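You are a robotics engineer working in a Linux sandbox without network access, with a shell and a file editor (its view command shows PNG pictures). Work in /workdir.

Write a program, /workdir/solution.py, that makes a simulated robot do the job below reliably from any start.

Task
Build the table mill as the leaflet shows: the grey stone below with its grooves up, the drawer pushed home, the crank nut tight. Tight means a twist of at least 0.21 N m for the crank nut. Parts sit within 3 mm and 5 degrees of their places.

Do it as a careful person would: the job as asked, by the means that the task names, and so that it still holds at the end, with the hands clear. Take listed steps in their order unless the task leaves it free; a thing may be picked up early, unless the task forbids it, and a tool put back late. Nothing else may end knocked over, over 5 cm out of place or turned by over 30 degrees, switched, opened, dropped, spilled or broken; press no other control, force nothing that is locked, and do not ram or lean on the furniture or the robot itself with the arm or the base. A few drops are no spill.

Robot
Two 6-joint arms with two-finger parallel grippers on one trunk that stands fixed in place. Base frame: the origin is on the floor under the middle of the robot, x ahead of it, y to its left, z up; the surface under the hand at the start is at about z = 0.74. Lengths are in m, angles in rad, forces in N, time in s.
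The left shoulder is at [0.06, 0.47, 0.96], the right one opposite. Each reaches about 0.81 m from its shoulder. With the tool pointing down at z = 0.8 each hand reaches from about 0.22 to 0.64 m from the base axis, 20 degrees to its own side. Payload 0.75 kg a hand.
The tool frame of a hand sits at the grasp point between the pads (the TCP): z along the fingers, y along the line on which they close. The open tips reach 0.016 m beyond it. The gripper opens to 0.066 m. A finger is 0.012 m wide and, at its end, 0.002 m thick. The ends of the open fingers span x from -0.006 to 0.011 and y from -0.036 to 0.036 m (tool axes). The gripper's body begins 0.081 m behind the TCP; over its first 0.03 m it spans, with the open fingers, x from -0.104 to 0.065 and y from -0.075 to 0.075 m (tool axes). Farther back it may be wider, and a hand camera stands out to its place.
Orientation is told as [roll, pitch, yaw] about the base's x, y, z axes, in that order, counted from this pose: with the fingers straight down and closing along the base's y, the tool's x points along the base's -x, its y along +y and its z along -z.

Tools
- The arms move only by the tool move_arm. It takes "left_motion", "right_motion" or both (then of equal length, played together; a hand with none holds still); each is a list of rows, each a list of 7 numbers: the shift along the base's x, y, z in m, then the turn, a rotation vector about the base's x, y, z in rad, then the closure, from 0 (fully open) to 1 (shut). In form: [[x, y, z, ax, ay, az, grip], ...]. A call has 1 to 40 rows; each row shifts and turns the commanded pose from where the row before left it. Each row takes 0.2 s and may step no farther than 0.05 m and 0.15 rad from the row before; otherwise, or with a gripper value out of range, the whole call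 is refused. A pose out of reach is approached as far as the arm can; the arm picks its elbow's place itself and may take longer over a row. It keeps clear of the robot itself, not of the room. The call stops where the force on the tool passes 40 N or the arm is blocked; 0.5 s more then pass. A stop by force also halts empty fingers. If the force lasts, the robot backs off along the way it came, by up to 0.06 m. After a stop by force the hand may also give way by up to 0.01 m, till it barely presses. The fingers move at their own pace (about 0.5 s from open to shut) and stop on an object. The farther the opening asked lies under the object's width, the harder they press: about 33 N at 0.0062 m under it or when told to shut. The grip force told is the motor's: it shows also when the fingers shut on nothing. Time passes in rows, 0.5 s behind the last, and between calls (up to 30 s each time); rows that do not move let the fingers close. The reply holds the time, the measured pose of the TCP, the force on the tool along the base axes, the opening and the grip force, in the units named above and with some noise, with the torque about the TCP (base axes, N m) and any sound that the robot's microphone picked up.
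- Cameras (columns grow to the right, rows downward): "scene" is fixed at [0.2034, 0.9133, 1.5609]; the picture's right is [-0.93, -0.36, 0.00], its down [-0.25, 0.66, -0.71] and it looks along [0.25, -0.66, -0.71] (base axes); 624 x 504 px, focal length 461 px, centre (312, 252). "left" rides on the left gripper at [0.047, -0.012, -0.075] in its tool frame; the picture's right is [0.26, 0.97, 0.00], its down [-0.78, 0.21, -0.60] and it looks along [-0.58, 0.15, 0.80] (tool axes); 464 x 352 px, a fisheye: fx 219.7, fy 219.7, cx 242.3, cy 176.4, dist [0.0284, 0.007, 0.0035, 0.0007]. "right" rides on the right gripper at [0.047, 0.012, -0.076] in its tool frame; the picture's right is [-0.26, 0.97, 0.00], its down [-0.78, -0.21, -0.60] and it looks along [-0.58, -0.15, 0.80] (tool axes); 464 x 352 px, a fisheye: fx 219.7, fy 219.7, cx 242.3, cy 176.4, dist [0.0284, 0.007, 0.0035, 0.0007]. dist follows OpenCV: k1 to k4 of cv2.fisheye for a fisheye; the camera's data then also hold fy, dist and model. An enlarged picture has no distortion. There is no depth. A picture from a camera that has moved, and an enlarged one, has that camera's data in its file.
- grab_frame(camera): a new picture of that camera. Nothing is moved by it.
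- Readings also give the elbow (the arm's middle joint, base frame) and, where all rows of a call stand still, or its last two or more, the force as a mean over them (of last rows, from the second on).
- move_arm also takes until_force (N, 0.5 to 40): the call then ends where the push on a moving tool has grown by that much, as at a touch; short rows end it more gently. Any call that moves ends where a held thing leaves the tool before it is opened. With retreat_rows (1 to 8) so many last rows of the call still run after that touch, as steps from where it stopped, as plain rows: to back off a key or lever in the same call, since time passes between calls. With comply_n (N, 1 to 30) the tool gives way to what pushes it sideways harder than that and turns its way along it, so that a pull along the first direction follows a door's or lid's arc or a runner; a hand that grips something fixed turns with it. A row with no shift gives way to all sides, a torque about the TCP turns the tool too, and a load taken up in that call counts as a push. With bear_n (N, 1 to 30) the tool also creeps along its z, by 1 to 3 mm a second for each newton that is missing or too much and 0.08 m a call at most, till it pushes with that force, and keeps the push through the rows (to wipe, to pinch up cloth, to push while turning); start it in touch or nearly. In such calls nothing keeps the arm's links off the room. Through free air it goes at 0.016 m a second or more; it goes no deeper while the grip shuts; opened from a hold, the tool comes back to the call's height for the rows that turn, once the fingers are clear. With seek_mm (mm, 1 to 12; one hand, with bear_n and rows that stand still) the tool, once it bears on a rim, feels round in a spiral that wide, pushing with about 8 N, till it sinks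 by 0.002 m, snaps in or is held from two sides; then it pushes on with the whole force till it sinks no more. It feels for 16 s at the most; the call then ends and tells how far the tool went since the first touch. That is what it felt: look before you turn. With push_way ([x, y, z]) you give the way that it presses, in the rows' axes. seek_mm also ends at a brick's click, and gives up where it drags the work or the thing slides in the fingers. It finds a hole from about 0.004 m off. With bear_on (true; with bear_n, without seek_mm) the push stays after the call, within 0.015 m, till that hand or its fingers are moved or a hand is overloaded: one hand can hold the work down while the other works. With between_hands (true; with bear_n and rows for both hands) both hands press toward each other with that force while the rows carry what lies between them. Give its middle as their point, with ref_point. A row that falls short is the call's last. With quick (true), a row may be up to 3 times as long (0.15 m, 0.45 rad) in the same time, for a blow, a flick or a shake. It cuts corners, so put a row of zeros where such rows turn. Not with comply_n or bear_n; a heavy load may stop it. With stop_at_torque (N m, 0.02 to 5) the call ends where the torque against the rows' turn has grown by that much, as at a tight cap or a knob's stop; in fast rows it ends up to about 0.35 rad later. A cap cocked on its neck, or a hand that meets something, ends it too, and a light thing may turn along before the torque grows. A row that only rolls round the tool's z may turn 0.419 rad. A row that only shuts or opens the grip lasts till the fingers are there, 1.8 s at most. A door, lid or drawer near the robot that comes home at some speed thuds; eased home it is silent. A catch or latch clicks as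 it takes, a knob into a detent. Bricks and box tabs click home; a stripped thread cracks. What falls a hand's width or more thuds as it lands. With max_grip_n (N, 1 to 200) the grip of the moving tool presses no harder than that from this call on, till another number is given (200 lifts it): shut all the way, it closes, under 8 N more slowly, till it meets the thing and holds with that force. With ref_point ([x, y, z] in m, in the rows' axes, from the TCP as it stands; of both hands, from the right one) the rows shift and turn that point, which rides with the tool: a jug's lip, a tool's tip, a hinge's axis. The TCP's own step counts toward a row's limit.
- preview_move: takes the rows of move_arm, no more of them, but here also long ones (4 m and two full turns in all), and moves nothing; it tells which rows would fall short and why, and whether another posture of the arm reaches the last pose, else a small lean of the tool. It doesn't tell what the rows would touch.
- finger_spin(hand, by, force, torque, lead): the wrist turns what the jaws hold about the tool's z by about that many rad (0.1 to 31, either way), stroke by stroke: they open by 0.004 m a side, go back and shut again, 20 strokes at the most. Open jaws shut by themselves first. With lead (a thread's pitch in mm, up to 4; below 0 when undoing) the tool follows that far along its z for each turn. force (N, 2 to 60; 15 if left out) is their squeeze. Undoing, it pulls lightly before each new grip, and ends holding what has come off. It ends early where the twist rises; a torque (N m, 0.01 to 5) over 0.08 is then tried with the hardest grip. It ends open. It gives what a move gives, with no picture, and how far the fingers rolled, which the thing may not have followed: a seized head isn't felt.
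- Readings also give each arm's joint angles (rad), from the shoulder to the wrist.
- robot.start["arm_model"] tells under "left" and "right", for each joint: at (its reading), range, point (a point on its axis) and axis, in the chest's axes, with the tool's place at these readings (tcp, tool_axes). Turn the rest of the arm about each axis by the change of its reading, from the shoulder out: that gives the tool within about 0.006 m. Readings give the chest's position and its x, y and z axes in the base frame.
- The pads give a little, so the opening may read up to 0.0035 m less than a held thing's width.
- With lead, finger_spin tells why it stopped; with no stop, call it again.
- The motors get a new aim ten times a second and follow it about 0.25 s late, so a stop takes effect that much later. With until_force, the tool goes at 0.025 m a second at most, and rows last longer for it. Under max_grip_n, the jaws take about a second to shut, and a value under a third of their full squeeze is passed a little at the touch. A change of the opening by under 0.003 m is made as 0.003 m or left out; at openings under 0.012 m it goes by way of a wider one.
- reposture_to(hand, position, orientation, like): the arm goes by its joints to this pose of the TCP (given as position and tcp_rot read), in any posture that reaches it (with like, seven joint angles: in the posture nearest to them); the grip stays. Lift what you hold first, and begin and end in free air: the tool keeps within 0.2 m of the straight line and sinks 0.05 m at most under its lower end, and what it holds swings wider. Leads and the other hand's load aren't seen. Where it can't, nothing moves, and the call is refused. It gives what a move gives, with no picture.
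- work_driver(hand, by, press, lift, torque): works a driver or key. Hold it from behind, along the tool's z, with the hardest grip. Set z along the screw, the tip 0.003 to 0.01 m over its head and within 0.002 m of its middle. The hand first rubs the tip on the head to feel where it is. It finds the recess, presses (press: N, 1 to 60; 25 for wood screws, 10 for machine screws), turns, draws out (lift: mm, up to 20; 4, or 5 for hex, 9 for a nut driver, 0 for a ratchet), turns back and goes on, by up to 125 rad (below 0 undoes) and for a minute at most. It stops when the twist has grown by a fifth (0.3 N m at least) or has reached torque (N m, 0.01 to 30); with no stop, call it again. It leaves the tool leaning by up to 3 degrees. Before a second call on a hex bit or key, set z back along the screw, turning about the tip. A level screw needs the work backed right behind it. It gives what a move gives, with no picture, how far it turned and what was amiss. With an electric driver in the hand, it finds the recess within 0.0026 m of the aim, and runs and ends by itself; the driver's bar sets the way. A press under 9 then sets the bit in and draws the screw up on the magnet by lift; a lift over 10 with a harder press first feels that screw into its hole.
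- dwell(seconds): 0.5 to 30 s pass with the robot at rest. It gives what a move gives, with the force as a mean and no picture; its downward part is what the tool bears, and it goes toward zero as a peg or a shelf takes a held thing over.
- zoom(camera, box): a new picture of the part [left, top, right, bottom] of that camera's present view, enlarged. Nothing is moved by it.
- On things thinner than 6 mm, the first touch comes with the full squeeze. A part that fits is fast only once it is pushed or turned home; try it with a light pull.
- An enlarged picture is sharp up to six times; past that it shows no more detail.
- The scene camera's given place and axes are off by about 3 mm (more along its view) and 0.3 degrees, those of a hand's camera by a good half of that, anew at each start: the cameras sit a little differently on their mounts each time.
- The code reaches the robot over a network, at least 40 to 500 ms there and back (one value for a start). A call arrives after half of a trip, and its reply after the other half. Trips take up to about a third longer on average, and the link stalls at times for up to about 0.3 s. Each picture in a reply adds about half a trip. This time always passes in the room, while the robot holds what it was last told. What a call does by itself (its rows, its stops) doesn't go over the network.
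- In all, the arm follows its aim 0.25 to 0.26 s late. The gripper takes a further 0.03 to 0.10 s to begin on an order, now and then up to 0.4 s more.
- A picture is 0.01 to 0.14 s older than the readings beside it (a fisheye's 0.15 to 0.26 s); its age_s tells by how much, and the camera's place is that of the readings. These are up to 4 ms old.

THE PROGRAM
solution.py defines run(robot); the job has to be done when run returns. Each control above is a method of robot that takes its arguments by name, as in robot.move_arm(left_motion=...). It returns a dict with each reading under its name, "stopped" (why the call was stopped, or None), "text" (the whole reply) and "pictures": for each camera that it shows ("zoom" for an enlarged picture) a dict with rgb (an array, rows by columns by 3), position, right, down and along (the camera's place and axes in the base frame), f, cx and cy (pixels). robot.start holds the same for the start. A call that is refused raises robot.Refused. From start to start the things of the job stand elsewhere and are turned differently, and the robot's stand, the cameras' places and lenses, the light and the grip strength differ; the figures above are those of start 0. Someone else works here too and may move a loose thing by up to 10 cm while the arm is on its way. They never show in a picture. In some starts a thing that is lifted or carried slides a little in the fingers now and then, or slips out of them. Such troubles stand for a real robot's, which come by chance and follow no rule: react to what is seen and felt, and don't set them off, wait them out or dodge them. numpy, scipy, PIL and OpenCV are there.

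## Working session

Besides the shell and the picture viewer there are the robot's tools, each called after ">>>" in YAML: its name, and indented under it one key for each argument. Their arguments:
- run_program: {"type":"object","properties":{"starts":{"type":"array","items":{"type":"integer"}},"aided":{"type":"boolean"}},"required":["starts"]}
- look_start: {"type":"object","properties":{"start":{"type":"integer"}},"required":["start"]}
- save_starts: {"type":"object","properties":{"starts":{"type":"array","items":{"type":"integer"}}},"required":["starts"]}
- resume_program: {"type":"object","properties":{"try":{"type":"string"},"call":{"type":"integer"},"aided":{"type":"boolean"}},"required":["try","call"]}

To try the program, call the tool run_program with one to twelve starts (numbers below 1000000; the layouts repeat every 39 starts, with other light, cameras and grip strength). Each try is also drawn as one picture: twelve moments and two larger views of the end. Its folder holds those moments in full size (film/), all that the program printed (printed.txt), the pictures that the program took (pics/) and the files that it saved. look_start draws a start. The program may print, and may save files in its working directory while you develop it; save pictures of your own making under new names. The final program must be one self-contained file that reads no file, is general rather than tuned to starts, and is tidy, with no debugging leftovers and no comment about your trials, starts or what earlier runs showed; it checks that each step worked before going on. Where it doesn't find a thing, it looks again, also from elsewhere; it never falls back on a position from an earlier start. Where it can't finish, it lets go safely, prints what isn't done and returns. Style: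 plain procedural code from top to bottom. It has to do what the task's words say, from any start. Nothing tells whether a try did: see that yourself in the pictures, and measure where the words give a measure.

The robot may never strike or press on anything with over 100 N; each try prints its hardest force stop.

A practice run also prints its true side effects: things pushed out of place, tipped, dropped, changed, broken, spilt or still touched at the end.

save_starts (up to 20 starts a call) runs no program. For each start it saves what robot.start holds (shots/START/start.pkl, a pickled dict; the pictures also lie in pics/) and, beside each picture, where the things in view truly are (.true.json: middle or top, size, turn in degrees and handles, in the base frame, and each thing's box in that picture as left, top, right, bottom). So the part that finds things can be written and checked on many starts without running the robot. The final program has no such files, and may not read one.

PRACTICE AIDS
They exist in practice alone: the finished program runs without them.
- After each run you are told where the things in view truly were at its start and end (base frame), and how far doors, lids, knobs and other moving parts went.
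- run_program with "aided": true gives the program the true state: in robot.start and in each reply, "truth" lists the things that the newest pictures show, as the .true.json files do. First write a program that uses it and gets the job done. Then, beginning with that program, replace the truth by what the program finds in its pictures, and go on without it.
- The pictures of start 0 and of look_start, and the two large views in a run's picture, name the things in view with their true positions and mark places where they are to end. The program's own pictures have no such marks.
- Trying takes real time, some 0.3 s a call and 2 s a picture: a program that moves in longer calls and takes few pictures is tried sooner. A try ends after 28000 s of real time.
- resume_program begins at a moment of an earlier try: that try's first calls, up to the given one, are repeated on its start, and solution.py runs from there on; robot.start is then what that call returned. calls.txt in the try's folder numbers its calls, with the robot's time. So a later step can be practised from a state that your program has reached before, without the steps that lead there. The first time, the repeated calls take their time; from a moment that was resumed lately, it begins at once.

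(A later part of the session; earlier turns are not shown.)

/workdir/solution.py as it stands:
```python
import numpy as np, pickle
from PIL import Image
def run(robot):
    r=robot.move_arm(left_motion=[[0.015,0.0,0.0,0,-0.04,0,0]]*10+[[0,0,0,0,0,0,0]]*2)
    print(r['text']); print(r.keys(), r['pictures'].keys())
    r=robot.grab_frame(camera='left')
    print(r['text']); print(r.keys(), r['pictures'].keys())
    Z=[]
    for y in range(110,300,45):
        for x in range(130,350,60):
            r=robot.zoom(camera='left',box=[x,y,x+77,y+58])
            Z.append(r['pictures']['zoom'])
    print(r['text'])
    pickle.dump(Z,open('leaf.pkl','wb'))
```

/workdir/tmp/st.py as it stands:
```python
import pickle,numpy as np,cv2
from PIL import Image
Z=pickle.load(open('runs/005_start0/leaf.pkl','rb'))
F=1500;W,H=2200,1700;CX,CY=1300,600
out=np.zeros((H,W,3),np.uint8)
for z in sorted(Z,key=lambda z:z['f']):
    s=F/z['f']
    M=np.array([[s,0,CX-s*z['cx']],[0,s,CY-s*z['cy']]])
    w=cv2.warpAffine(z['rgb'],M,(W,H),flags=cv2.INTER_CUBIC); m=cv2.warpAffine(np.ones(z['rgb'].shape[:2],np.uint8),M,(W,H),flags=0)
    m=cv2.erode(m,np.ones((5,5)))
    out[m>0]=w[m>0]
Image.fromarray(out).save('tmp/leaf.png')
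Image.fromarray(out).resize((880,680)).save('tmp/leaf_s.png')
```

View /workdir/tmp/leaf_s.png

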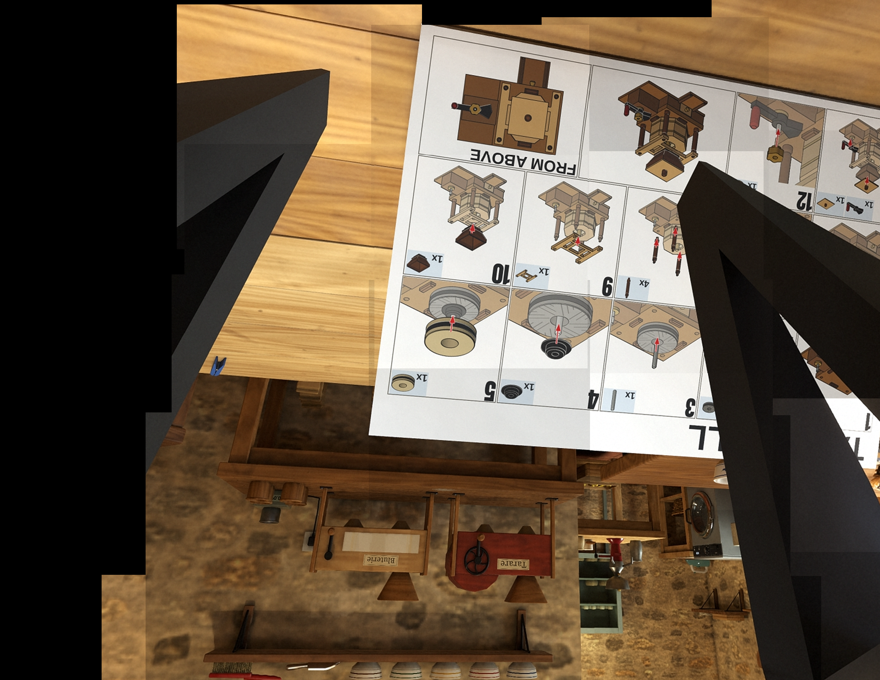

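```bash
cd /workdir; mkdir -p dev; cat > dev/lib0.py <<'E'
import numpy as np, cv2, pickle, time
from scipy.spatial.transform import Rotation as Rot
np.set_printoptions(precision=4,suppress=True,linewidth=200)
R0=np.diag([-1.,1,-1])
S={}
def rpy(v): return Rot.from_euler('xyz',v).as_matrix()@R0
def rv(v): return Rot.from_rotvec(v).as_matrix()
def init(robot):
    S['robot']=robot; S['r']=robot.start
    for h in ('left','right'):
        S[h]=dict(p=np.array(robot.start[h+'_position']),R=rpy(robot.start[h+'_tcp_rot']),g=0.)
def pose(h):
    return np.array(S['r'][h+'_position']),rpy(S['r'][h+'_tcp_rot'])
def goto(h,p,R=None,g=None,step=0.03,ang=0.12,settle=2,**kw):
    c=S[h]; R=c['R'] if R is None else R; g=c['g'] if g is None else g
    d=np.array(p)-c['p']; w=Rot.from_matrix(R@c['R'].T).as_rotvec()
    n=max(1,int(np.ceil(max(np.linalg.norm(d)/step,np.linalg.norm(w)/ang))))
    rows=[[*map(float,d/n),*map(float,w/n),g]]*n+[[0,0,0,0,0,0,g]]*settle
    for i in range(0,len(rows),40):
        r=S['robot'].move_arm(**{h+'_motion':rows[i:i+40]},**kw)
        S['r']=r
        if r['stopped']: print('STOP',r['stopped']); break
    c.update(p=np.array(p,float),R=R,g=g)
    return r
def project(cam,P):
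    P=np.atleast_2d(P)-cam['position']
    X=np.stack([P@cam['right'],P@cam['down'],P@cam['along']],-1)
    if cam.get('model')=='fisheye':
        r=np.hypot(X[:,0],X[:,1]); th=np.arctan2(r,X[:,2]); k=cam['dist']
        td=th*(1+k[0]*th**2+k[1]*th**4+k[2]*th**6+k[3]*th**8)
        return X[:,:2]*(td/np.maximum(r,1e-9))[:,None]*cam['f']+[cam['cx'],cam['cy']]
    return X[:,:2]/X[:,2:]*cam['f']+[cam['cx'],cam['cy']]
def frame(c): return S['robot'].grab_frame(camera=c)['pictures'][c]
def zoom(c,box): return S['robot'].zoom(camera=c,box=[float(b) for b in box])['pictures']['zoom']
def zoom_at(c,cam,P,rad):
    u=project(cam,P)[0]; d=np.linalg.norm(np.array(P)-cam['position']); s=rad/d*cam['f']
    H,W=cam['rgb'].shape[:2]
    return zoom(c,[max(0,u[0]-s*1.3),max(0,u[1]-s),min(W,u[0]+s*1.3),min(H,u[1]+s)])
E
cat > dev/e1.py <<'E'
def run(robot):
    init(robot)
    goto('left',[0.52,0.27,1.0],rpy([0,-0.95,0]))
    print(S['r']['text'])
    f=frame('left')
    Z=[]
    for y in range(20,190,48):
        for x in range(100,310,64):
            Z.append(zoom('left',[x,y,x+77,y+58]))
    pickle.dump(Z,open('leaf.pkl','wb'))
E
cat dev/lib0.py dev/e1.py > solution.py
```

```text
(no output)
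```

>>> run_program:
  starts: [0]

```text
start 0: the program ran to its end; ended at 8 s after 18 calls; force stops 0; side effects: none; picture: runs/006_start0/film.png
truly, at the start (base frame, m): flour drawer middle [0.305, -0.043, 0.768], turned 116.0 degrees; bed stone middle [0.597, 0.356, 0.764], turned -52.0 degrees; mill spindle middle [0.35, 0.52, 0.784], turned -90.0 degrees; iron rynd middle [0.296, 0.436, 0.759], turned 98.0 degrees; runner stone middle [0.424, 0.34, 0.767], turned 158.0 degrees; stone case middle [0.54, 0.53, 0.789], turned -103.0 degrees; brass damsel middle [0.393, 0.47, 0.779], turned 149.0 degrees; turned leg middle [0.35, -0.165, 0.817], turned -90.0 degrees; turned leg middle [0.35, -0.215, 0.817], turned -90.0 degrees; turned leg middle [0.35, -0.265, 0.817], turned -90.0 degrees; turned leg middle [0.35, -0.315, 0.817], turned -90.0 degrees; hopper frame middle [0.521, -0.32, 0.758], turned 8.0 degrees; mill hopper middle [0.627, -0.109, 0.788], turned -151.0 degrees; hopper lid middle [0.455, -0.075, 0.767], turned -90.0 degrees; crank handle middle [0.292, 0.558, 0.775], turned 65.0 degrees; crank nut middle [0.36, 0.025, 0.761], turned -90.0 degrees
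truly, at the end (base frame, m): flour drawer middle [0.305, -0.043, 0.768], turned 116.0 degrees; bed stone middle [0.597, 0.356, 0.764], turned -52.0 degrees; mill spindle middle [0.35, 0.52, 0.784], turned -90.0 degrees; iron rynd middle [0.296, 0.436, 0.759], turned 98.0 degrees; runner stone middle [0.424, 0.34, 0.767], turned 158.0 degrees; stone case middle [0.54, 0.53, 0.789], turned -103.0 degrees; brass damsel middle [0.393, 0.47, 0.779], turned 149.0 degrees; turned leg middle [0.35, -0.165, 0.817], turned -90.0 degrees; turned leg middle [0.35, -0.215, 0.817], turned -90.0 degrees; turned leg middle [0.35, -0.265, 0.817], turned -90.0 degrees; turned leg middle [0.35, -0.315, 0.817], turned -90.0 degrees; hopper frame middle [0.521, -0.32, 0.758], turned 8.0 degrees; mill hopper middle [0.627, -0.109, 0.788], turned -151.0 degrees; hopper lid middle [0.455, -0.075, 0.767], turned -90.0 degrees; crank handle middle [0.292, 0.558, 0.775], turned 65.0 degrees; crank nut middle [0.36, 0.025, 0.761], turned -90.0 degrees
t: 2.9
left_position: [0.5199, 0.2684, 1.0022]
left_tcp_rot: [-0.009, -0.96, -0.005]
left_wrist_force: [0.9, -0.2, 3.7]
left_mean force: [0.5, -0.52, 3.22]
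left_ft_torque: [0.11, 0.07, 0.09]
left_width: 0.0659
left_gripper_force: 0.0
left_joint angles: [0.592, 0.101, 0.0, 1.941, -1.148, 0.511, 1.457]
left_elbow: [0.1339, 0.42, 1.2531]
right_position: [0.3434, -0.0769, 1.0365]
right_tcp_rot: [-0.019, 0.018, 0.007]
right_wrist_force: [-0.1, -0.2, -0.3]
right_mean force: [-0.58, -0.1, -0.37]
right_ft_torque: [0.04, -0.09, -0.03]
right_width: 0.0659
right_gripper_force: 0.2
right_joint angles: [0.944, 0.483, 0.0, 0.958, 0.003, 1.724, 0.937]
right_elbow: [0.173, -0.3139, 1.1981]
left joints allow a turn about the tool's z of: [4.538, -1.571]
chest position: [-0.0001, 0.0, 0.9599]
chest axes: [[1.0, 0.0, 0.0], [0.0, 1.0, 0.0], [0.0, 0.0, 1.0]]
```

```bash
cd /workdir; sed -i 's/005_start0/006_start0/; s/CX,CY=1300,600/CX,CY=1200,1400/; s/Image.fromarray(out).save/out=out[::-1,::-1].copy();Image.fromarray(out).save/' tmp/st.py; python3 tmp/st.py
```

```text
(no output)
```

View /workdir/tmp/leaf_s.png

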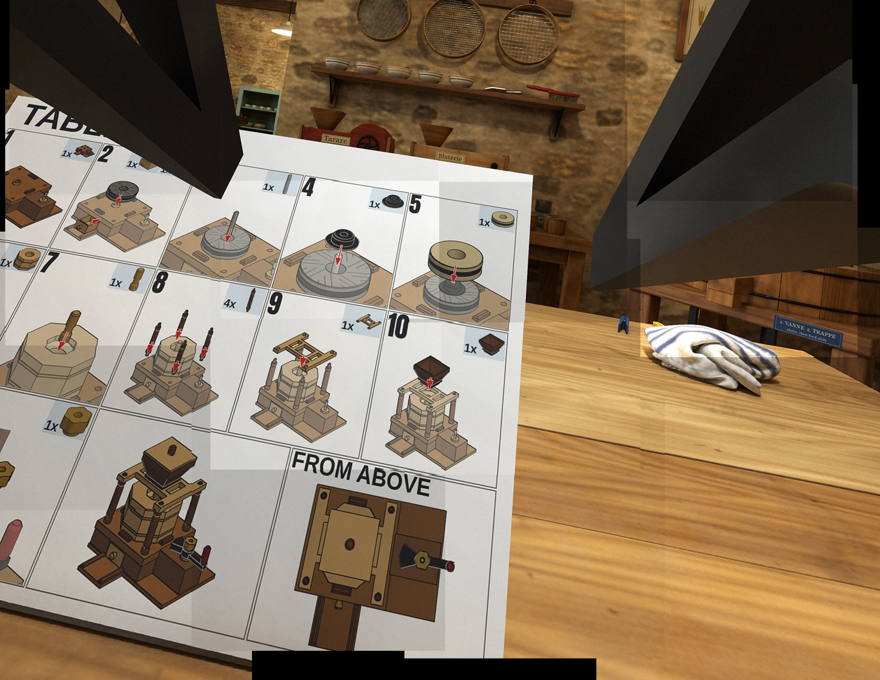

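```bash
cd /workdir; cp tmp/leaf.png tmp/leafR.png; cat > dev/e1.py <<'E'
def run(robot):
    init(robot)
    goto('left',[0.52,0.44,1.04],rpy([0,-0.95,0]))
    f=frame('left')
    Z=[]
    for y in range(0,170,48):
        for x in range(130,310,64):
            Z.append(zoom('left',[x,y,x+77,y+58]))
    pickle.dump(Z,open('leaf.pkl','wb'))
    T={t['name']:np.array(t['centre']) for t in robot.start['truth']}
    goto('left',[0.36,0.30,1.05],rpy([0,0,0]))
    out={}
    def look(h,name,P,rad,off=(0.0,0,0.12),pitch=0):
        goto(h,P+np.array(off),rpy([0,pitch,0]))
        f=frame(h); out[name]=zoom_at(h,f,P,rad); out[name+'_f']=f
    look('left','base',np.array([0.53,0.13,0.80]),0.15,(0.02,0.02,0.2))
    look('left','base2',np.array([0.47,0.15,0.78]),0.09,(-0.03,0.0,0.14),-0.5)
    look('left','bed',T['bed stone'],0.07,(0.0,0,0.12),-0.2)
    look('left','runner',T['runner stone'],0.07)
    look('left','case',T['stone case'],0.09,(0,0,0.14),-0.1)
    look('left','damsel',T['brass damsel'],0.045,(0,0,0.1),-0.3)
    look('left','spindle',T['mill spindle'],0.045,(0,0,0.1),-0.1)
    look('left','rynd',T['iron rynd'],0.035,(0.03,0,0.1))
    look('left','crank',T['crank handle'],0.06,(0.03,0,0.1))
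    goto('left',[0.36,0.40,1.05],rpy([0,0,0]))
    look('right','nut',T['crank nut'],0.03,(0,0,0.1))
    look('right','drawer',T['flour drawer'],0.06,(0,0,0.12))
    look('right','lid',T['hopper lid'],0.07,(0,0,0.12))
    look('right','stud',np.array([0.55,0.0,0.80]),0.06,(-0.01,0,0.12),-0.3)
    look('right','hopper',T['mill hopper'],0.07,(0,0,0.13),-0.2)
    goto('right',[0.5,-0.2,1.0],rpy([0,0,0]))
    look('right','frame',T['hopper frame'],0.11,(0.03,0,0.18))
    goto('right',[0.4,-0.2,1.0],rpy([0,0,0]))
    look('right','legs',np.array([0.35,-0.24,0.81]),0.11,(0.0,0,0.2),-0.2)
    pickle.dump(out,open('looks.pkl','wb'))
    print(robot.start['truth'][0])
E
cat dev/lib0.py dev/e1.py > solution.py
```

```text
(no output)
```

>>> run_program:
  starts: [78]
  aided: true

```text
start 78: the program ran to its end; ended at 85 s after 66 calls; force stops 0; side effects: none; picture: runs/007_start78/film.png
truly, at the start (base frame, m): flour drawer middle [0.305, -0.043, 0.768], turned 116.0 degrees; bed stone middle [0.597, 0.356, 0.764], turned -52.0 degrees; mill spindle middle [0.35, 0.52, 0.784], turned -90.0 degrees; iron rynd middle [0.296, 0.436, 0.759], turned 98.0 degrees; runner stone middle [0.424, 0.34, 0.767], turned 158.0 degrees; stone case middle [0.54, 0.53, 0.789], turned -103.0 degrees; brass damsel middle [0.393, 0.47, 0.779], turned 149.0 degrees; turned leg middle [0.35, -0.165, 0.817], turned -90.0 degrees; turned leg middle [0.35, -0.215, 0.817], turned -90.0 degrees; turned leg middle [0.35, -0.265, 0.817], turned -90.0 degrees; turned leg middle [0.35, -0.315, 0.817], turned -90.0 degrees; hopper frame middle [0.521, -0.32, 0.758], turned 8.0 degrees; mill hopper middle [0.627, -0.109, 0.788], turned -151.0 degrees; hopper lid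 middle [0.455, -0.075, 0.767], turned -90.0 degrees; crank handle middle [0.291, 0.558, 0.775], turned 65.0 degrees; crank nut middle [0.36, 0.025, 0.761], turned -90.0 degrees
truly, at the end (base frame, m): flour drawer middle [0.305, -0.043, 0.768], turned 116.0 degrees; bed stone middle [0.597, 0.356, 0.764], turned -52.0 degrees; mill spindle middle [0.35, 0.52, 0.784], turned -90.0 degrees; iron rynd middle [0.296, 0.436, 0.759], turned 98.0 degrees; runner stone middle [0.424, 0.34, 0.767], turned 158.0 degrees; stone case middle [0.54, 0.53, 0.789], turned -103.0 degrees; brass damsel middle [0.393, 0.47, 0.779], turned 149.0 degrees; turned leg middle [0.35, -0.165, 0.817], turned -90.0 degrees; turned leg middle [0.35, -0.215, 0.817], turned -90.0 degrees; turned leg middle [0.35, -0.265, 0.817], turned -90.0 degrees; turned leg middle [0.35, -0.315, 0.817], turned -90.0 degrees; hopper frame middle [0.521, -0.32, 0.758], turned 8.0 degrees; mill hopper middle [0.627, -0.109, 0.788], turned -151.0 degrees; hopper lid middle [0.455, -0.075, 0.767], turned -90.0 degrees; crank handle middle [0.291, 0.558, 0.775], turned 65.0 degrees; crank nut middle [0.36, 0.025, 0.761], turned -90.0 degrees
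{'name': 'flour drawer', 'centre': [0.305, -0.043, 0.768], 'size': [0.052, 0.078, 0.032], 'yaw': 116.0, 'tilt': 0, 'foot_top_z': [0.752, 0.784]}
```

```bash
cd /workdir; sed -i 's/006_start0/007_start78/' tmp/st.py; python3 tmp/st.py; python3 - <<'E'
from PIL import Image
import pickle,numpy as np
Image.open('tmp/leaf.png').crop((300,300,2000,1700)).resize((1360,1120),Image.LANCZOS).save('tmp/a.png')
o=pickle.load(open('runs/007_start78/looks.pkl','rb'))
ks=[k for k in o if not k.endswith('_f')]
print(ks,[o[k]['rgb'].shape for k in ks])
ims=[o[k]['rgb'][::-1,::-1] for k in ks]
for i in range(2):
    l=ims[i*8:i*8+8]+[ims[0]*0]
    Image.fromarray(np.vstack([np.hstack(l[j*3:j*3+3]) for j in range(3)])).save(f'tmp/b{i}.png')
E
```

```text
['base', 'base2', 'bed', 'runner', 'case', 'damsel', 'spindle', 'rynd', 'crank', 'nut', 'drawer', 'lid', 'stud', 'hopper', 'frame', 'legs'] [(464, 464, 3), (464, 464, 3), (464, 464, 3), (464, 464, 3), (464, 464, 3), (464, 464, 3), (464, 464, 3), (464, 464, 3), (464, 464, 3), (464, 464, 3), (464, 464, 3), (464, 464, 3), (464, 464, 3), (464, 464, 3), (464, 464, 3), (464, 464, 3)]
```

View /workdir/tmp/a.png

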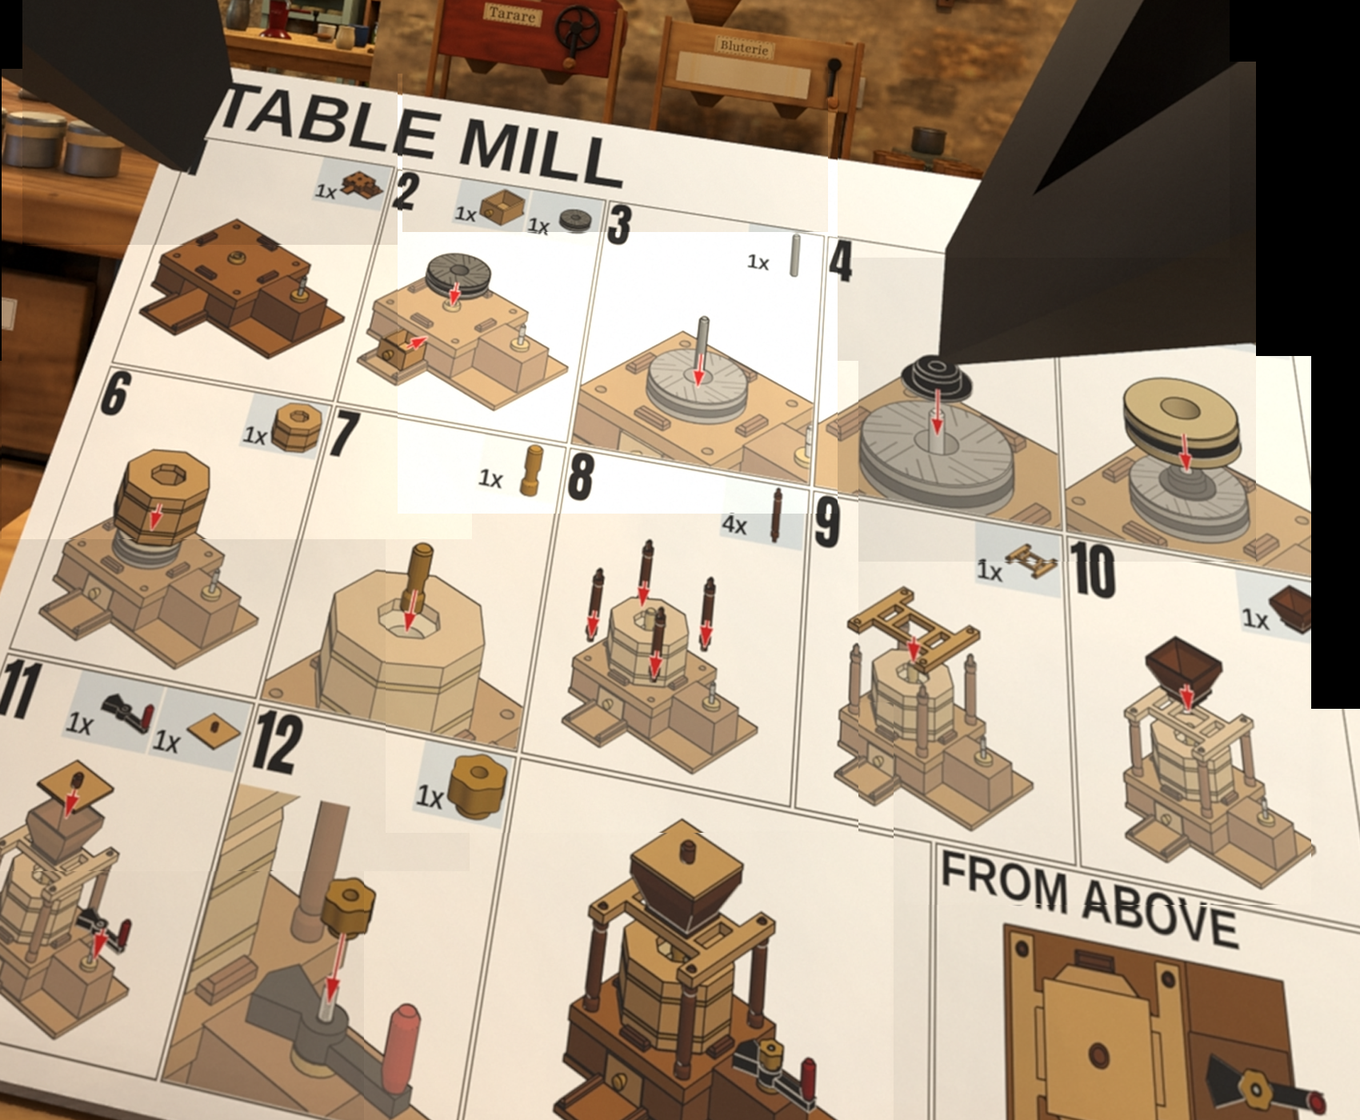

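View /workdir/tmp/b0.png

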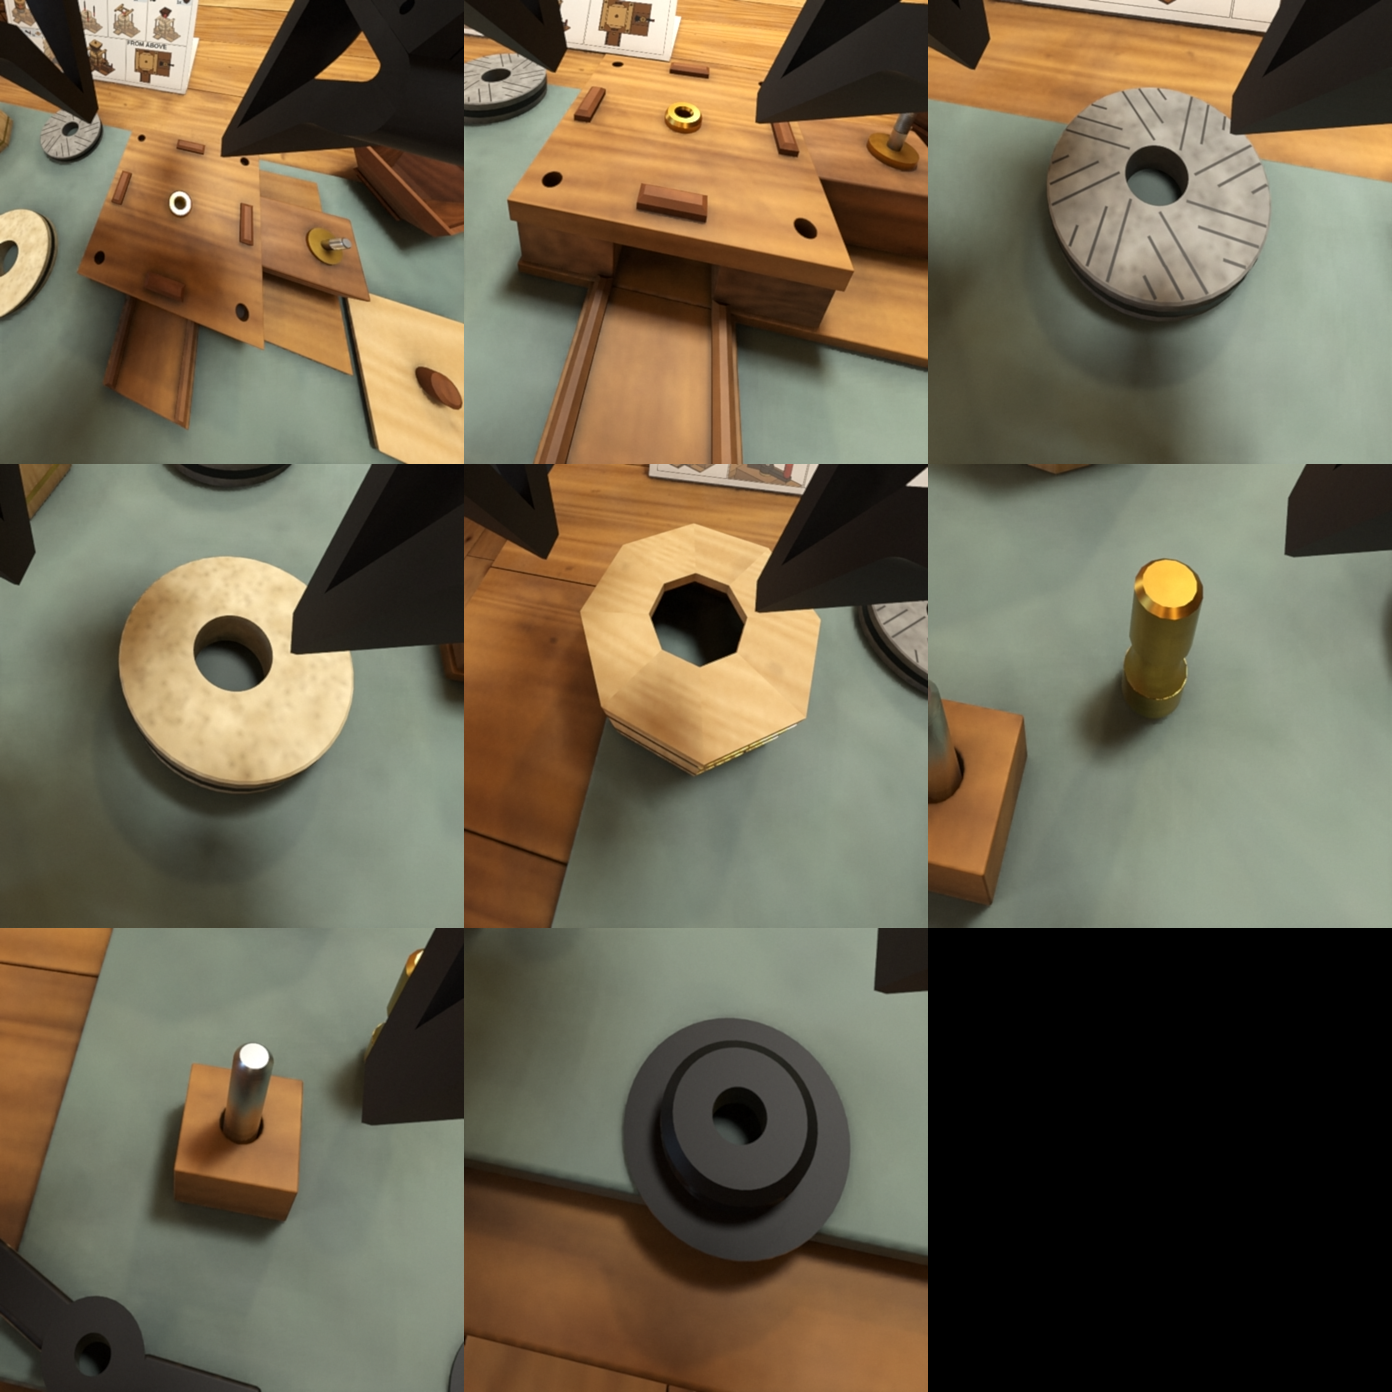

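View /workdir/tmp/b1.png

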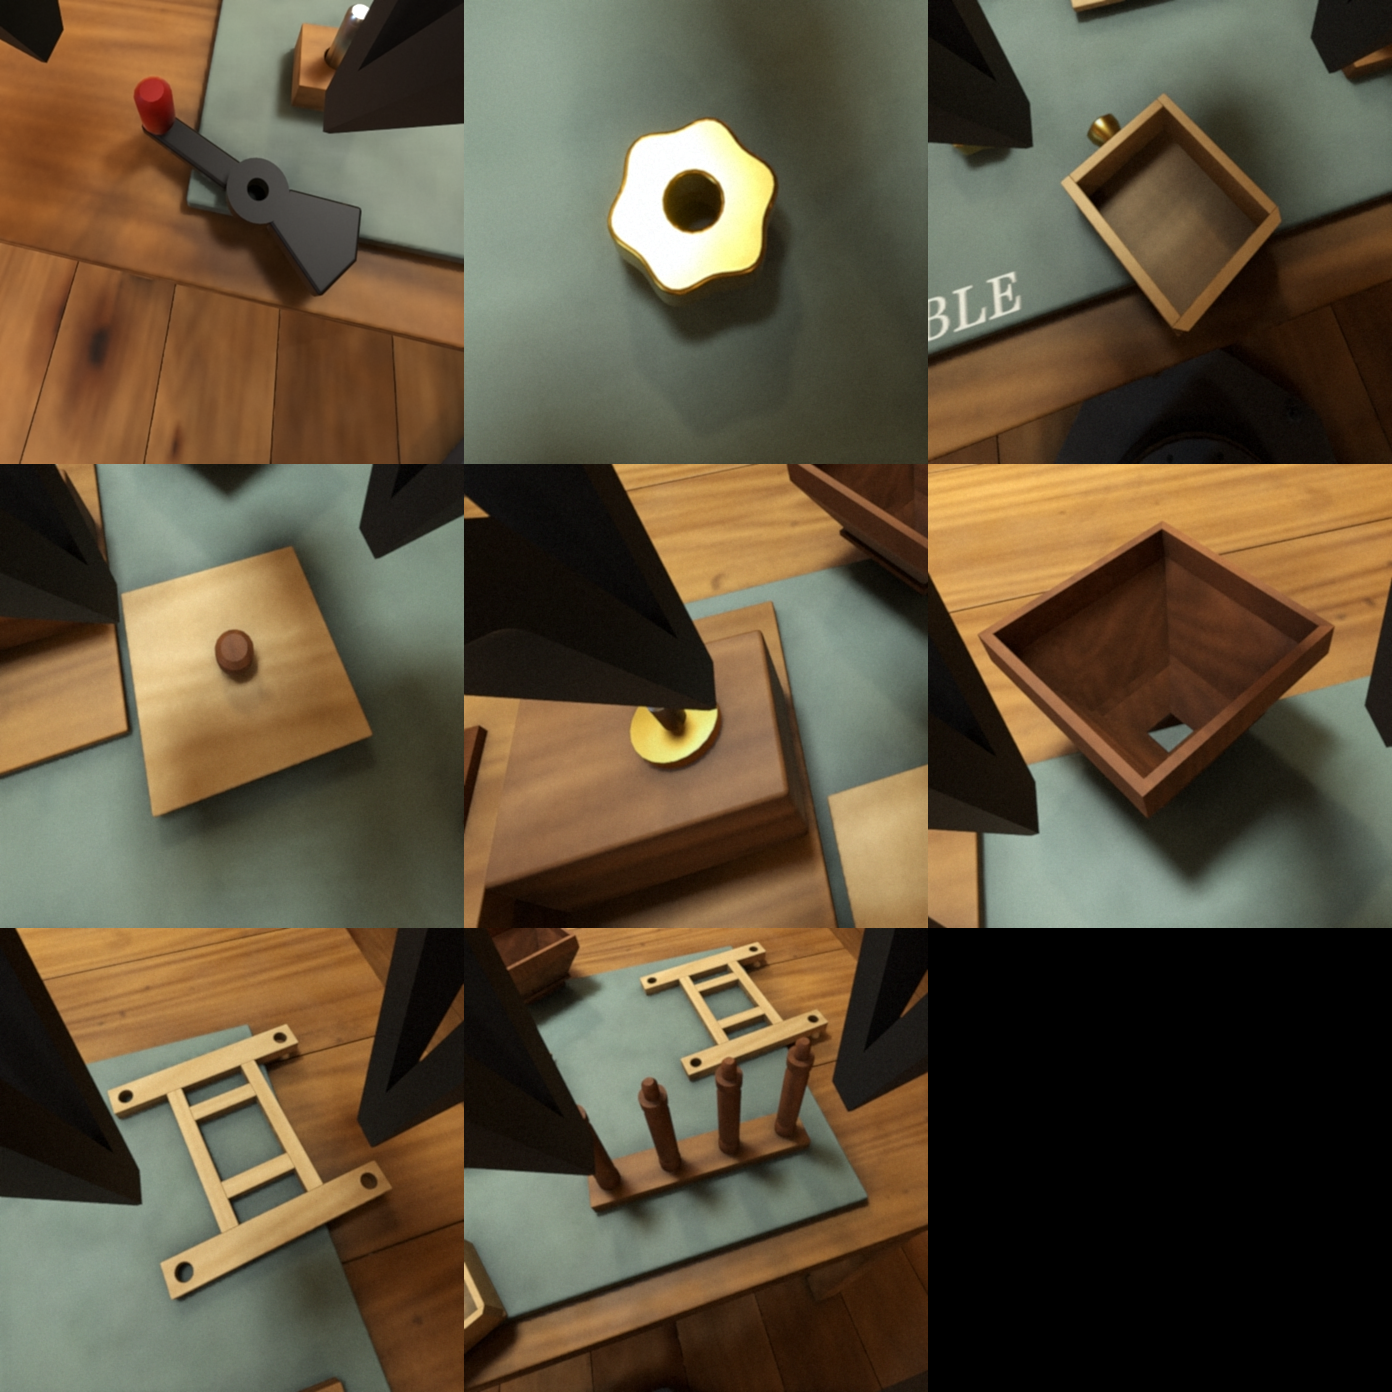

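```bash
cd /workdir
cat > dev/e1.py <<'E'
def run(robot):
    init(robot)
    goto('left',[0.25,0.62,1.05],rpy([0,0,0]),step=0.05)
    goto('right',[0.25,-0.45,1.05],rpy([0,0,0]),step=0.05)
    f=frame('scene'); out={'f':f}
    out['base']=zoom_at('scene',f,[0.52,0.13,0.79],0.13)
    out['stud']=zoom_at('scene',f,[0.53,0.03,0.81],0.07)
    out['top']=zoom_at('scene',f,[0.53,0.17,0.81],0.09)
    out['dr']=zoom_at('scene',f,[0.42,0.17,0.77],0.07)
    out['legs']=zoom_at('scene',f,[0.35,-0.22,0.81],0.09)
    out['hop']=zoom_at('scene',f,[0.53,-0.09,0.78],0.09)
    out['sp']=zoom_at('scene',f,[0.35,0.49,0.78],0.07)
    pickle.dump(out,open('looks.pkl','wb'))
E
cat dev/lib0.py dev/e1.py > solution.py
```

```text
(no output)
```

>>> run_program:
  starts: [7,22,2,5,25,6]

```text
start 7: the program ran to its end; ended at 8 s after 10 calls; force stops 0; side effects: none; picture: runs/008_start7/film.png
truly, at the start (base frame, m): flour drawer middle [0.302, -0.045, 0.768], turned -72.0 degrees; bed stone middle [0.565, 0.398, 0.764], turned 98.0 degrees; mill spindle middle [0.35, 0.52, 0.784], turned -90.0 degrees; iron rynd middle [0.378, 0.467, 0.759], turned -178.0 degrees; runner stone middle [0.415, 0.335, 0.767], turned -90.0 degrees; stone case middle [0.545, 0.577, 0.789], turned 109.0 degrees; brass damsel middle [0.314, 0.498, 0.779], turned -80.0 degrees; turned leg middle [0.35, -0.165, 0.817], turned -90.0 degrees; turned leg middle [0.35, -0.215, 0.817], turned -90.0 degrees; turned leg middle [0.35, -0.265, 0.817], turned -90.0 degrees; turned leg middle [0.35, -0.315, 0.817], turned -90.0 degrees; hopper frame middle [0.57, -0.272, 0.758], turned -66.0 degrees; mill hopper middle [0.565, -0.105, 0.788], turned -90.0 degrees; hopper lid middle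 [0.455, -0.075, 0.767], turned -90.0 degrees; crank handle middle [0.316, 0.337, 0.775], turned -90.0 degrees; crank nut middle [0.36, 0.025, 0.761], turned -90.0 degrees
truly, at the end (base frame, m): flour drawer middle [0.302, -0.045, 0.768], turned -72.0 degrees; bed stone middle [0.565, 0.398, 0.764], turned 98.0 degrees; mill spindle middle [0.35, 0.52, 0.784], turned -90.0 degrees; iron rynd middle [0.378, 0.467, 0.759], turned -178.0 degrees; runner stone middle [0.415, 0.335, 0.767], turned -90.0 degrees; stone case middle [0.545, 0.577, 0.789], turned 109.0 degrees; brass damsel middle [0.314, 0.498, 0.779], turned -80.0 degrees; turned leg middle [0.35, -0.165, 0.817], turned -90.0 degrees; turned leg middle [0.35, -0.215, 0.817], turned -90.0 degrees; turned leg middle [0.35, -0.265, 0.817], turned -90.0 degrees; turned leg middle [0.35, -0.315, 0.817], turned -90.0 degrees; hopper frame middle [0.57, -0.272, 0.758], turned -66.0 degrees; mill hopper middle [0.565, -0.105, 0.788], turned -90.0 degrees; hopper lid middle [0.455, -0.075, 0.767], turned -90.0 degrees; crank handle middle [0.316, 0.337, 0.775], turned -90.0 degrees; crank nut middle [0.36, 0.025, 0.761], turned -90.0 degrees

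start 22: the program ran to its end; ended at 9 s after 10 calls; force stops 0; side effects: none; picture: runs/008_start22/film.png
truly, at the start (base frame, m): flour drawer middle [0.294, -0.072, 0.768], turned 159.0 degrees; bed stone middle [0.56, 0.335, 0.764], turned -90.0 degrees; mill spindle middle [0.35, 0.52, 0.784], turned -90.0 degrees; iron rynd middle [0.304, 0.114, 0.759], turned -168.0 degrees; runner stone middle [0.433, 0.314, 0.767], turned -169.0 degrees; stone case middle [0.441, 0.547, 0.789], turned -89.0 degrees; brass damsel middle [0.323, 0.487, 0.779], turned 142.0 degrees; turned leg middle [0.35, -0.165, 0.817], turned -90.0 degrees; turned leg middle [0.35, -0.215, 0.817], turned -90.0 degrees; turned leg middle [0.35, -0.265, 0.817], turned -90.0 degrees; turned leg middle [0.35, -0.315, 0.817], turned -90.0 degrees; hopper frame middle [0.517, -0.309, 0.758], turned 179.0 degrees; mill hopper middle [0.565, -0.105, 0.788], turned -90.0 degrees; hopper lid middle [0.455, -0.075, 0.767], turned -90.0 degrees; crank handle middle [0.316, 0.337, 0.775], turned -90.0 degrees; crank nut middle [0.36, 0.025, 0.761], turned -90.0 degrees
truly, at the end (base frame, m): flour drawer middle [0.294, -0.072, 0.768], turned 159.0 degrees; bed stone middle [0.56, 0.335, 0.764], turned -90.0 degrees; mill spindle middle [0.35, 0.52, 0.784], turned -90.0 degrees; iron rynd middle [0.304, 0.114, 0.759], turned -168.0 degrees; runner stone middle [0.433, 0.314, 0.767], turned -169.0 degrees; stone case middle [0.441, 0.547, 0.789], turned -89.0 degrees; brass damsel middle [0.323, 0.487, 0.779], turned 142.0 degrees; turned leg middle [0.35, -0.165, 0.817], turned -90.0 degrees; turned leg middle [0.35, -0.215, 0.817], turned -90.0 degrees;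 turned leg middle [0.35, -0.265, 0.817], turned -90.0 degrees; turned leg middle [0.35, -0.315, 0.817], turned -90.0 degrees; hopper frame middle [0.517, -0.309, 0.758], turned 179.0 degrees; mill hopper middle [0.565, -0.105, 0.788], turned -90.0 degrees; hopper lid middle [0.455, -0.075, 0.767], turned -90.0 degrees; crank handle middle [0.316, 0.337, 0.775], turned -90.0 degrees; crank nut middle [0.36, 0.025, 0.761], turned -90.0 degrees

start 2: the program ran to its end; ended at 11 s after 10 calls; force stops 0; side effects: none; picture: runs/008_start2/film.png
truly, at the start (base frame, m): flour drawer middle [0.348, -0.08, 0.768], turned -90.0 degrees; bed stone middle [0.523, 0.332, 0.764], turned -113.0 degrees; mill spindle middle [0.35, 0.52, 0.784], turned -90.0 degrees; iron rynd middle [0.274, 0.525, 0.757], turned -107.0 degrees; runner stone middle [0.316, 0.407, 0.767], turned 72.0 degrees; stone case middle [0.532, 0.512, 0.789], turned 14.0 degrees; brass damsel middle [0.4, 0.494, 0.779], turned 163.0 degrees; turned leg middle [0.35, -0.165, 0.817], turned -90.0 degrees; turned leg middle [0.35, -0.215, 0.817], turned -90.0 degrees; turned leg middle [0.35, -0.265, 0.817], turned -90.0 degrees; turned leg middle [0.35, -0.315, 0.817], turned -90.0 degrees; hopper frame middle [0.49, -0.339, 0.758], turned 155.0 degrees; mill hopper middle [0.565, -0.105, 0.788], turned -90.0 degrees; hopper lid middle [0.455, -0.075, 0.767], turned -90.0 degrees; crank handle middle [0.305, 0.277, 0.775], turned 128.0 degrees; crank nut middle [0.36, 0.025, 0.761], turned -90.0 degrees
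truly, at the end (base frame, m): flour drawer middle [0.348, -0.08, 0.768], turned -90.0 degrees; bed stone middle [0.523, 0.332, 0.764], turned -113.0 degrees; mill spindle middle [0.35, 0.52, 0.784], turned -90.0 degrees; iron rynd middle [0.274, 0.525, 0.757], turned -107.0 degrees; runner stone middle [0.316, 0.407, 0.767], turned 72.0 degrees; stone case middle [0.532, 0.512, 0.789], turned 14.0 degrees; brass damsel middle [0.4, 0.494, 0.779], turned 163.0 degrees; turned leg middle [0.35, -0.165, 0.817], turned -90.0 degrees; turned leg middle [0.35, -0.215, 0.817], turned -90.0 degrees; turned leg middle [0.35, -0.265, 0.817], turned -90.0 degrees; turned leg middle [0.35, -0.315, 0.817], turned -90.0 degrees; hopper frame middle [0.49, -0.339, 0.758], turned 155.0 degrees; mill hopper middle [0.565, -0.105, 0.788], turned -90.0 degrees; hopper lid middle [0.455, -0.075, 0.767], turned -90.0 degrees; crank handle middle [0.305, 0.277, 0.775], turned 128.0 degrees; crank nut middle [0.36, 0.025, 0.761], turned -90.0 degrees

start 5: the program ran to its end; ended at 5 s after 10 calls; force stops 0; side effects: none; picture: runs/008_start5/film.png
truly, at the start (base frame, m): flour drawer middle [0.325, -0.1, 0.768], turned 63.0 degrees; bed stone middle [0.604, 0.335, 0.764], turned 177.0 degrees; mill spindle middle [0.35, 0.52, 0.784], turned -90.0 degrees; iron rynd middle [0.298, 0.461, 0.759], turned 35.0 degrees; runner stone middle [0.415, 0.335, 0.767], turned -90.0 degrees; stone case middle [0.581, 0.513, 0.789], turned -150.0 degrees; brass damsel middle [0.293, 0.537, 0.779], turned 122.0 degrees; turned leg middle [0.35, -0.165, 0.817], turned -90.0 degrees; turned leg middle [0.35, -0.215, 0.817], turned -90.0 degrees; turned leg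 middle [0.35, -0.265, 0.817], turned -90.0 degrees; turned leg middle [0.35, -0.315, 0.817], turned -90.0 degrees; hopper frame middle [0.542, -0.264, 0.758], turned -176.0 degrees; mill hopper middle [0.565, -0.105, 0.788], turned -90.0 degrees; hopper lid middle [0.455, -0.075, 0.767], turned -90.0 degrees; crank handle middle [0.316, 0.336, 0.775], turned -90.0 degrees; crank nut middle [0.36, 0.025, 0.761], turned -90.0 degrees
truly, at the end (base frame, m): flour drawer middle [0.325, -0.1, 0.768], turned 63.0 degrees; bed stone middle [0.604, 0.335, 0.764], turned 177.0 degrees; mill spindle middle [0.35, 0.52, 0.784], turned -90.0 degrees; iron rynd middle [0.298, 0.461, 0.759], turned 35.0 degrees; runner stone middle [0.415, 0.335, 0.767], turned -90.0 degrees; stone case middle [0.581, 0.513, 0.789], turned -150.0 degrees; brass damsel middle [0.293, 0.537, 0.779], turned 122.0 degrees; turned leg middle [0.35, -0.165, 0.817], turned -90.0 degrees; turned leg middle [0.35, -0.215, 0.817], turned -90.0 degrees; turned leg middle [0.35, -0.265, 0.817], turned -90.0 degrees; turned leg middle [0.35, -0.315, 0.817], turned -90.0 degrees; hopper frame middle [0.542, -0.264, 0.758], turned -176.0 degrees; mill hopper middle [0.565, -0.105, 0.788], turned -90.0 degrees; hopper lid middle [0.455, -0.075, 0.767], turned -90.0 degrees; crank handle middle [0.316, 0.336, 0.775], turned -90.0 degrees; crank nut middle [0.36, 0.025, 0.761], turned -90.0 degrees

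start 25: the program ran to its end; ended at 8 s after 10 calls; force stops 0; side effects: none; picture: runs/008_start25/film.png
truly, at the start (base frame, m): flour drawer middle [0.333, -0.078, 0.768], turned 67.0 degrees; bed stone middle [0.602, 0.351, 0.764], turned 81.0 degrees; mill spindle middle [0.35, 0.52, 0.784], turned -90.0 degrees; iron rynd middle [0.339, 0.588, 0.756], turned 104.0 degrees; runner stone middle [0.415, 0.335, 0.767], turned -90.0 degrees; stone case middle [0.574, 0.57, 0.789], turned 38.0 degrees; brass damsel middle [0.443, 0.462, 0.779], turned -5.0 degrees; turned leg middle [0.35, -0.165, 0.817], turned -90.0 degrees; turned leg middle [0.35, -0.215, 0.817], turned -90.0 degrees; turned leg middle [0.35, -0.265, 0.817], turned -90.0 degrees; turned leg middle [0.35, -0.315, 0.817], turned -90.0 degrees; hopper frame middle [0.577, -0.304, 0.758], turned -153.0 degrees; mill hopper middle [0.565, -0.105, 0.788], turned -90.0 degrees; hopper lid middle [0.455, -0.075, 0.767], turned -90.0 degrees; crank handle middle [0.293, 0.446, 0.775], turned -114.0 degrees; crank nut middle [0.36, 0.025, 0.761], turned -90.0 degrees
truly, at the end (base frame, m): flour drawer middle [0.333, -0.078, 0.768], turned 67.0 degrees; bed stone middle [0.602, 0.351, 0.764], turned 81.0 degrees; mill spindle middle [0.35, 0.52, 0.784], turned -90.0 degrees; iron rynd middle [0.339, 0.588, 0.756], turned 104.0 degrees; runner stone middle [0.415, 0.335, 0.767], turned -90.0 degrees; stone case middle [0.574, 0.57, 0.789], turned 38.0 degrees; brass damsel middle [0.443, 0.462, 0.779], turned -5.0 degrees; turned leg middle [0.35, -0.165, 0.817], turned -90.0 degrees; turned leg middle [0.35, -0.215, 0.817], turned -90.0 degrees; turned leg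 middle [0.35, -0.265, 0.817], turned -90.0 degrees; turned leg middle [0.35, -0.315, 0.817], turned -90.0 degrees; hopper frame middle [0.577, -0.304, 0.758], turned -153.0 degrees; mill hopper middle [0.565, -0.105, 0.788], turned -90.0 degrees; hopper lid middle [0.455, -0.075, 0.767], turned -90.0 degrees; crank handle middle [0.293, 0.446, 0.775], turned -114.0 degrees; crank nut middle [0.36, 0.025, 0.761], turned -90.0 degrees

start 6: the program ran to its end; ended at 10 s after 10 calls; force stops 0; side effects: none; picture: runs/008_start6/film.png
truly, at the start (base frame, m): flour drawer middle [0.307, -0.097, 0.768], turned -135.0 degrees; bed stone middle [0.612, 0.331, 0.764], turned -160.0 degrees; mill spindle middle [0.35, 0.52, 0.784], turned -90.0 degrees; iron rynd middle [0.298, 0.223, 0.759], turned 12.0 degrees; runner stone middle [0.437, 0.349, 0.767], turned -5.0 degrees; stone case middle [0.517, 0.5, 0.789], turned -177.0 degrees; brass damsel middle [0.314, 0.415, 0.779], turned -15.0 degrees; turned leg middle [0.35, -0.165, 0.817], turned -90.0 degrees; turned leg middle [0.35, -0.215, 0.817], turned -90.0 degrees; turned leg middle [0.35, -0.265, 0.817], turned -90.0 degrees; turned leg middle [0.35, -0.315, 0.817], turned -90.0 degrees; hopper frame middle [0.595, -0.331, 0.758], turned -164.0 degrees; mill hopper middle [0.565, -0.105, 0.788], turned -90.0 degrees; hopper lid middle [0.455, -0.075, 0.767], turned -90.0 degrees; crank handle middle [0.3, 0.504, 0.775], turned 75.0 degrees; crank nut middle [0.36, 0.025, 0.761], turned -90.0 degrees
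truly, at the end (base frame, m): flour drawer middle [0.307, -0.097, 0.768], turned -135.0 degrees; bed stone middle [0.612, 0.331, 0.764], turned -160.0 degrees; mill spindle middle [0.35, 0.52, 0.784], turned -90.0 degrees; iron rynd middle [0.298, 0.223, 0.759], turned 12.0 degrees; runner stone middle [0.437, 0.349, 0.767], turned -5.0 degrees; stone case middle [0.517, 0.5, 0.789], turned -177.0 degrees; brass damsel middle [0.314, 0.415, 0.779], turned -15.0 degrees; turned leg middle [0.35, -0.165, 0.817], turned -90.0 degrees; turned leg middle [0.35, -0.215, 0.817], turned -90.0 degrees; turned leg middle [0.35, -0.265, 0.817], turned -90.0 degrees; turned leg middle [0.35, -0.315, 0.817], turned -90.0 degrees; hopper frame middle [0.595, -0.331, 0.758], turned -164.0 degrees; mill hopper middle [0.565, -0.105, 0.788], turned -90.0 degrees; hopper lid middle [0.455, -0.075, 0.767], turned -90.0 degrees; crank handle middle [0.3, 0.504, 0.775], turned 75.0 degrees; crank nut middle [0.36, 0.025, 0.761], turned -90.0 degrees
```

```bash
ls /workdir/runs
```

```text
002_start1
004_start1
005_start0
006_start0
007_start78
008_start2
008_start22
008_start25
008_start5
008_start6
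008_start7
```

```bash
cd /workdir; python3 - <<'E'
from PIL import Image
import pickle,numpy as np
ims=[]
for s in (7,22):
    o=pickle.load(open(f'runs/008_start{s}/looks.pkl','rb'))
    print(o['base']['rgb'].shape)
    ims.append(o['base']['rgb'])
Image.fromarray(np.hstack(ims)).save('tmp/a.png')
E
```

```text
(504, 624, 3)
(504, 624, 3)
```

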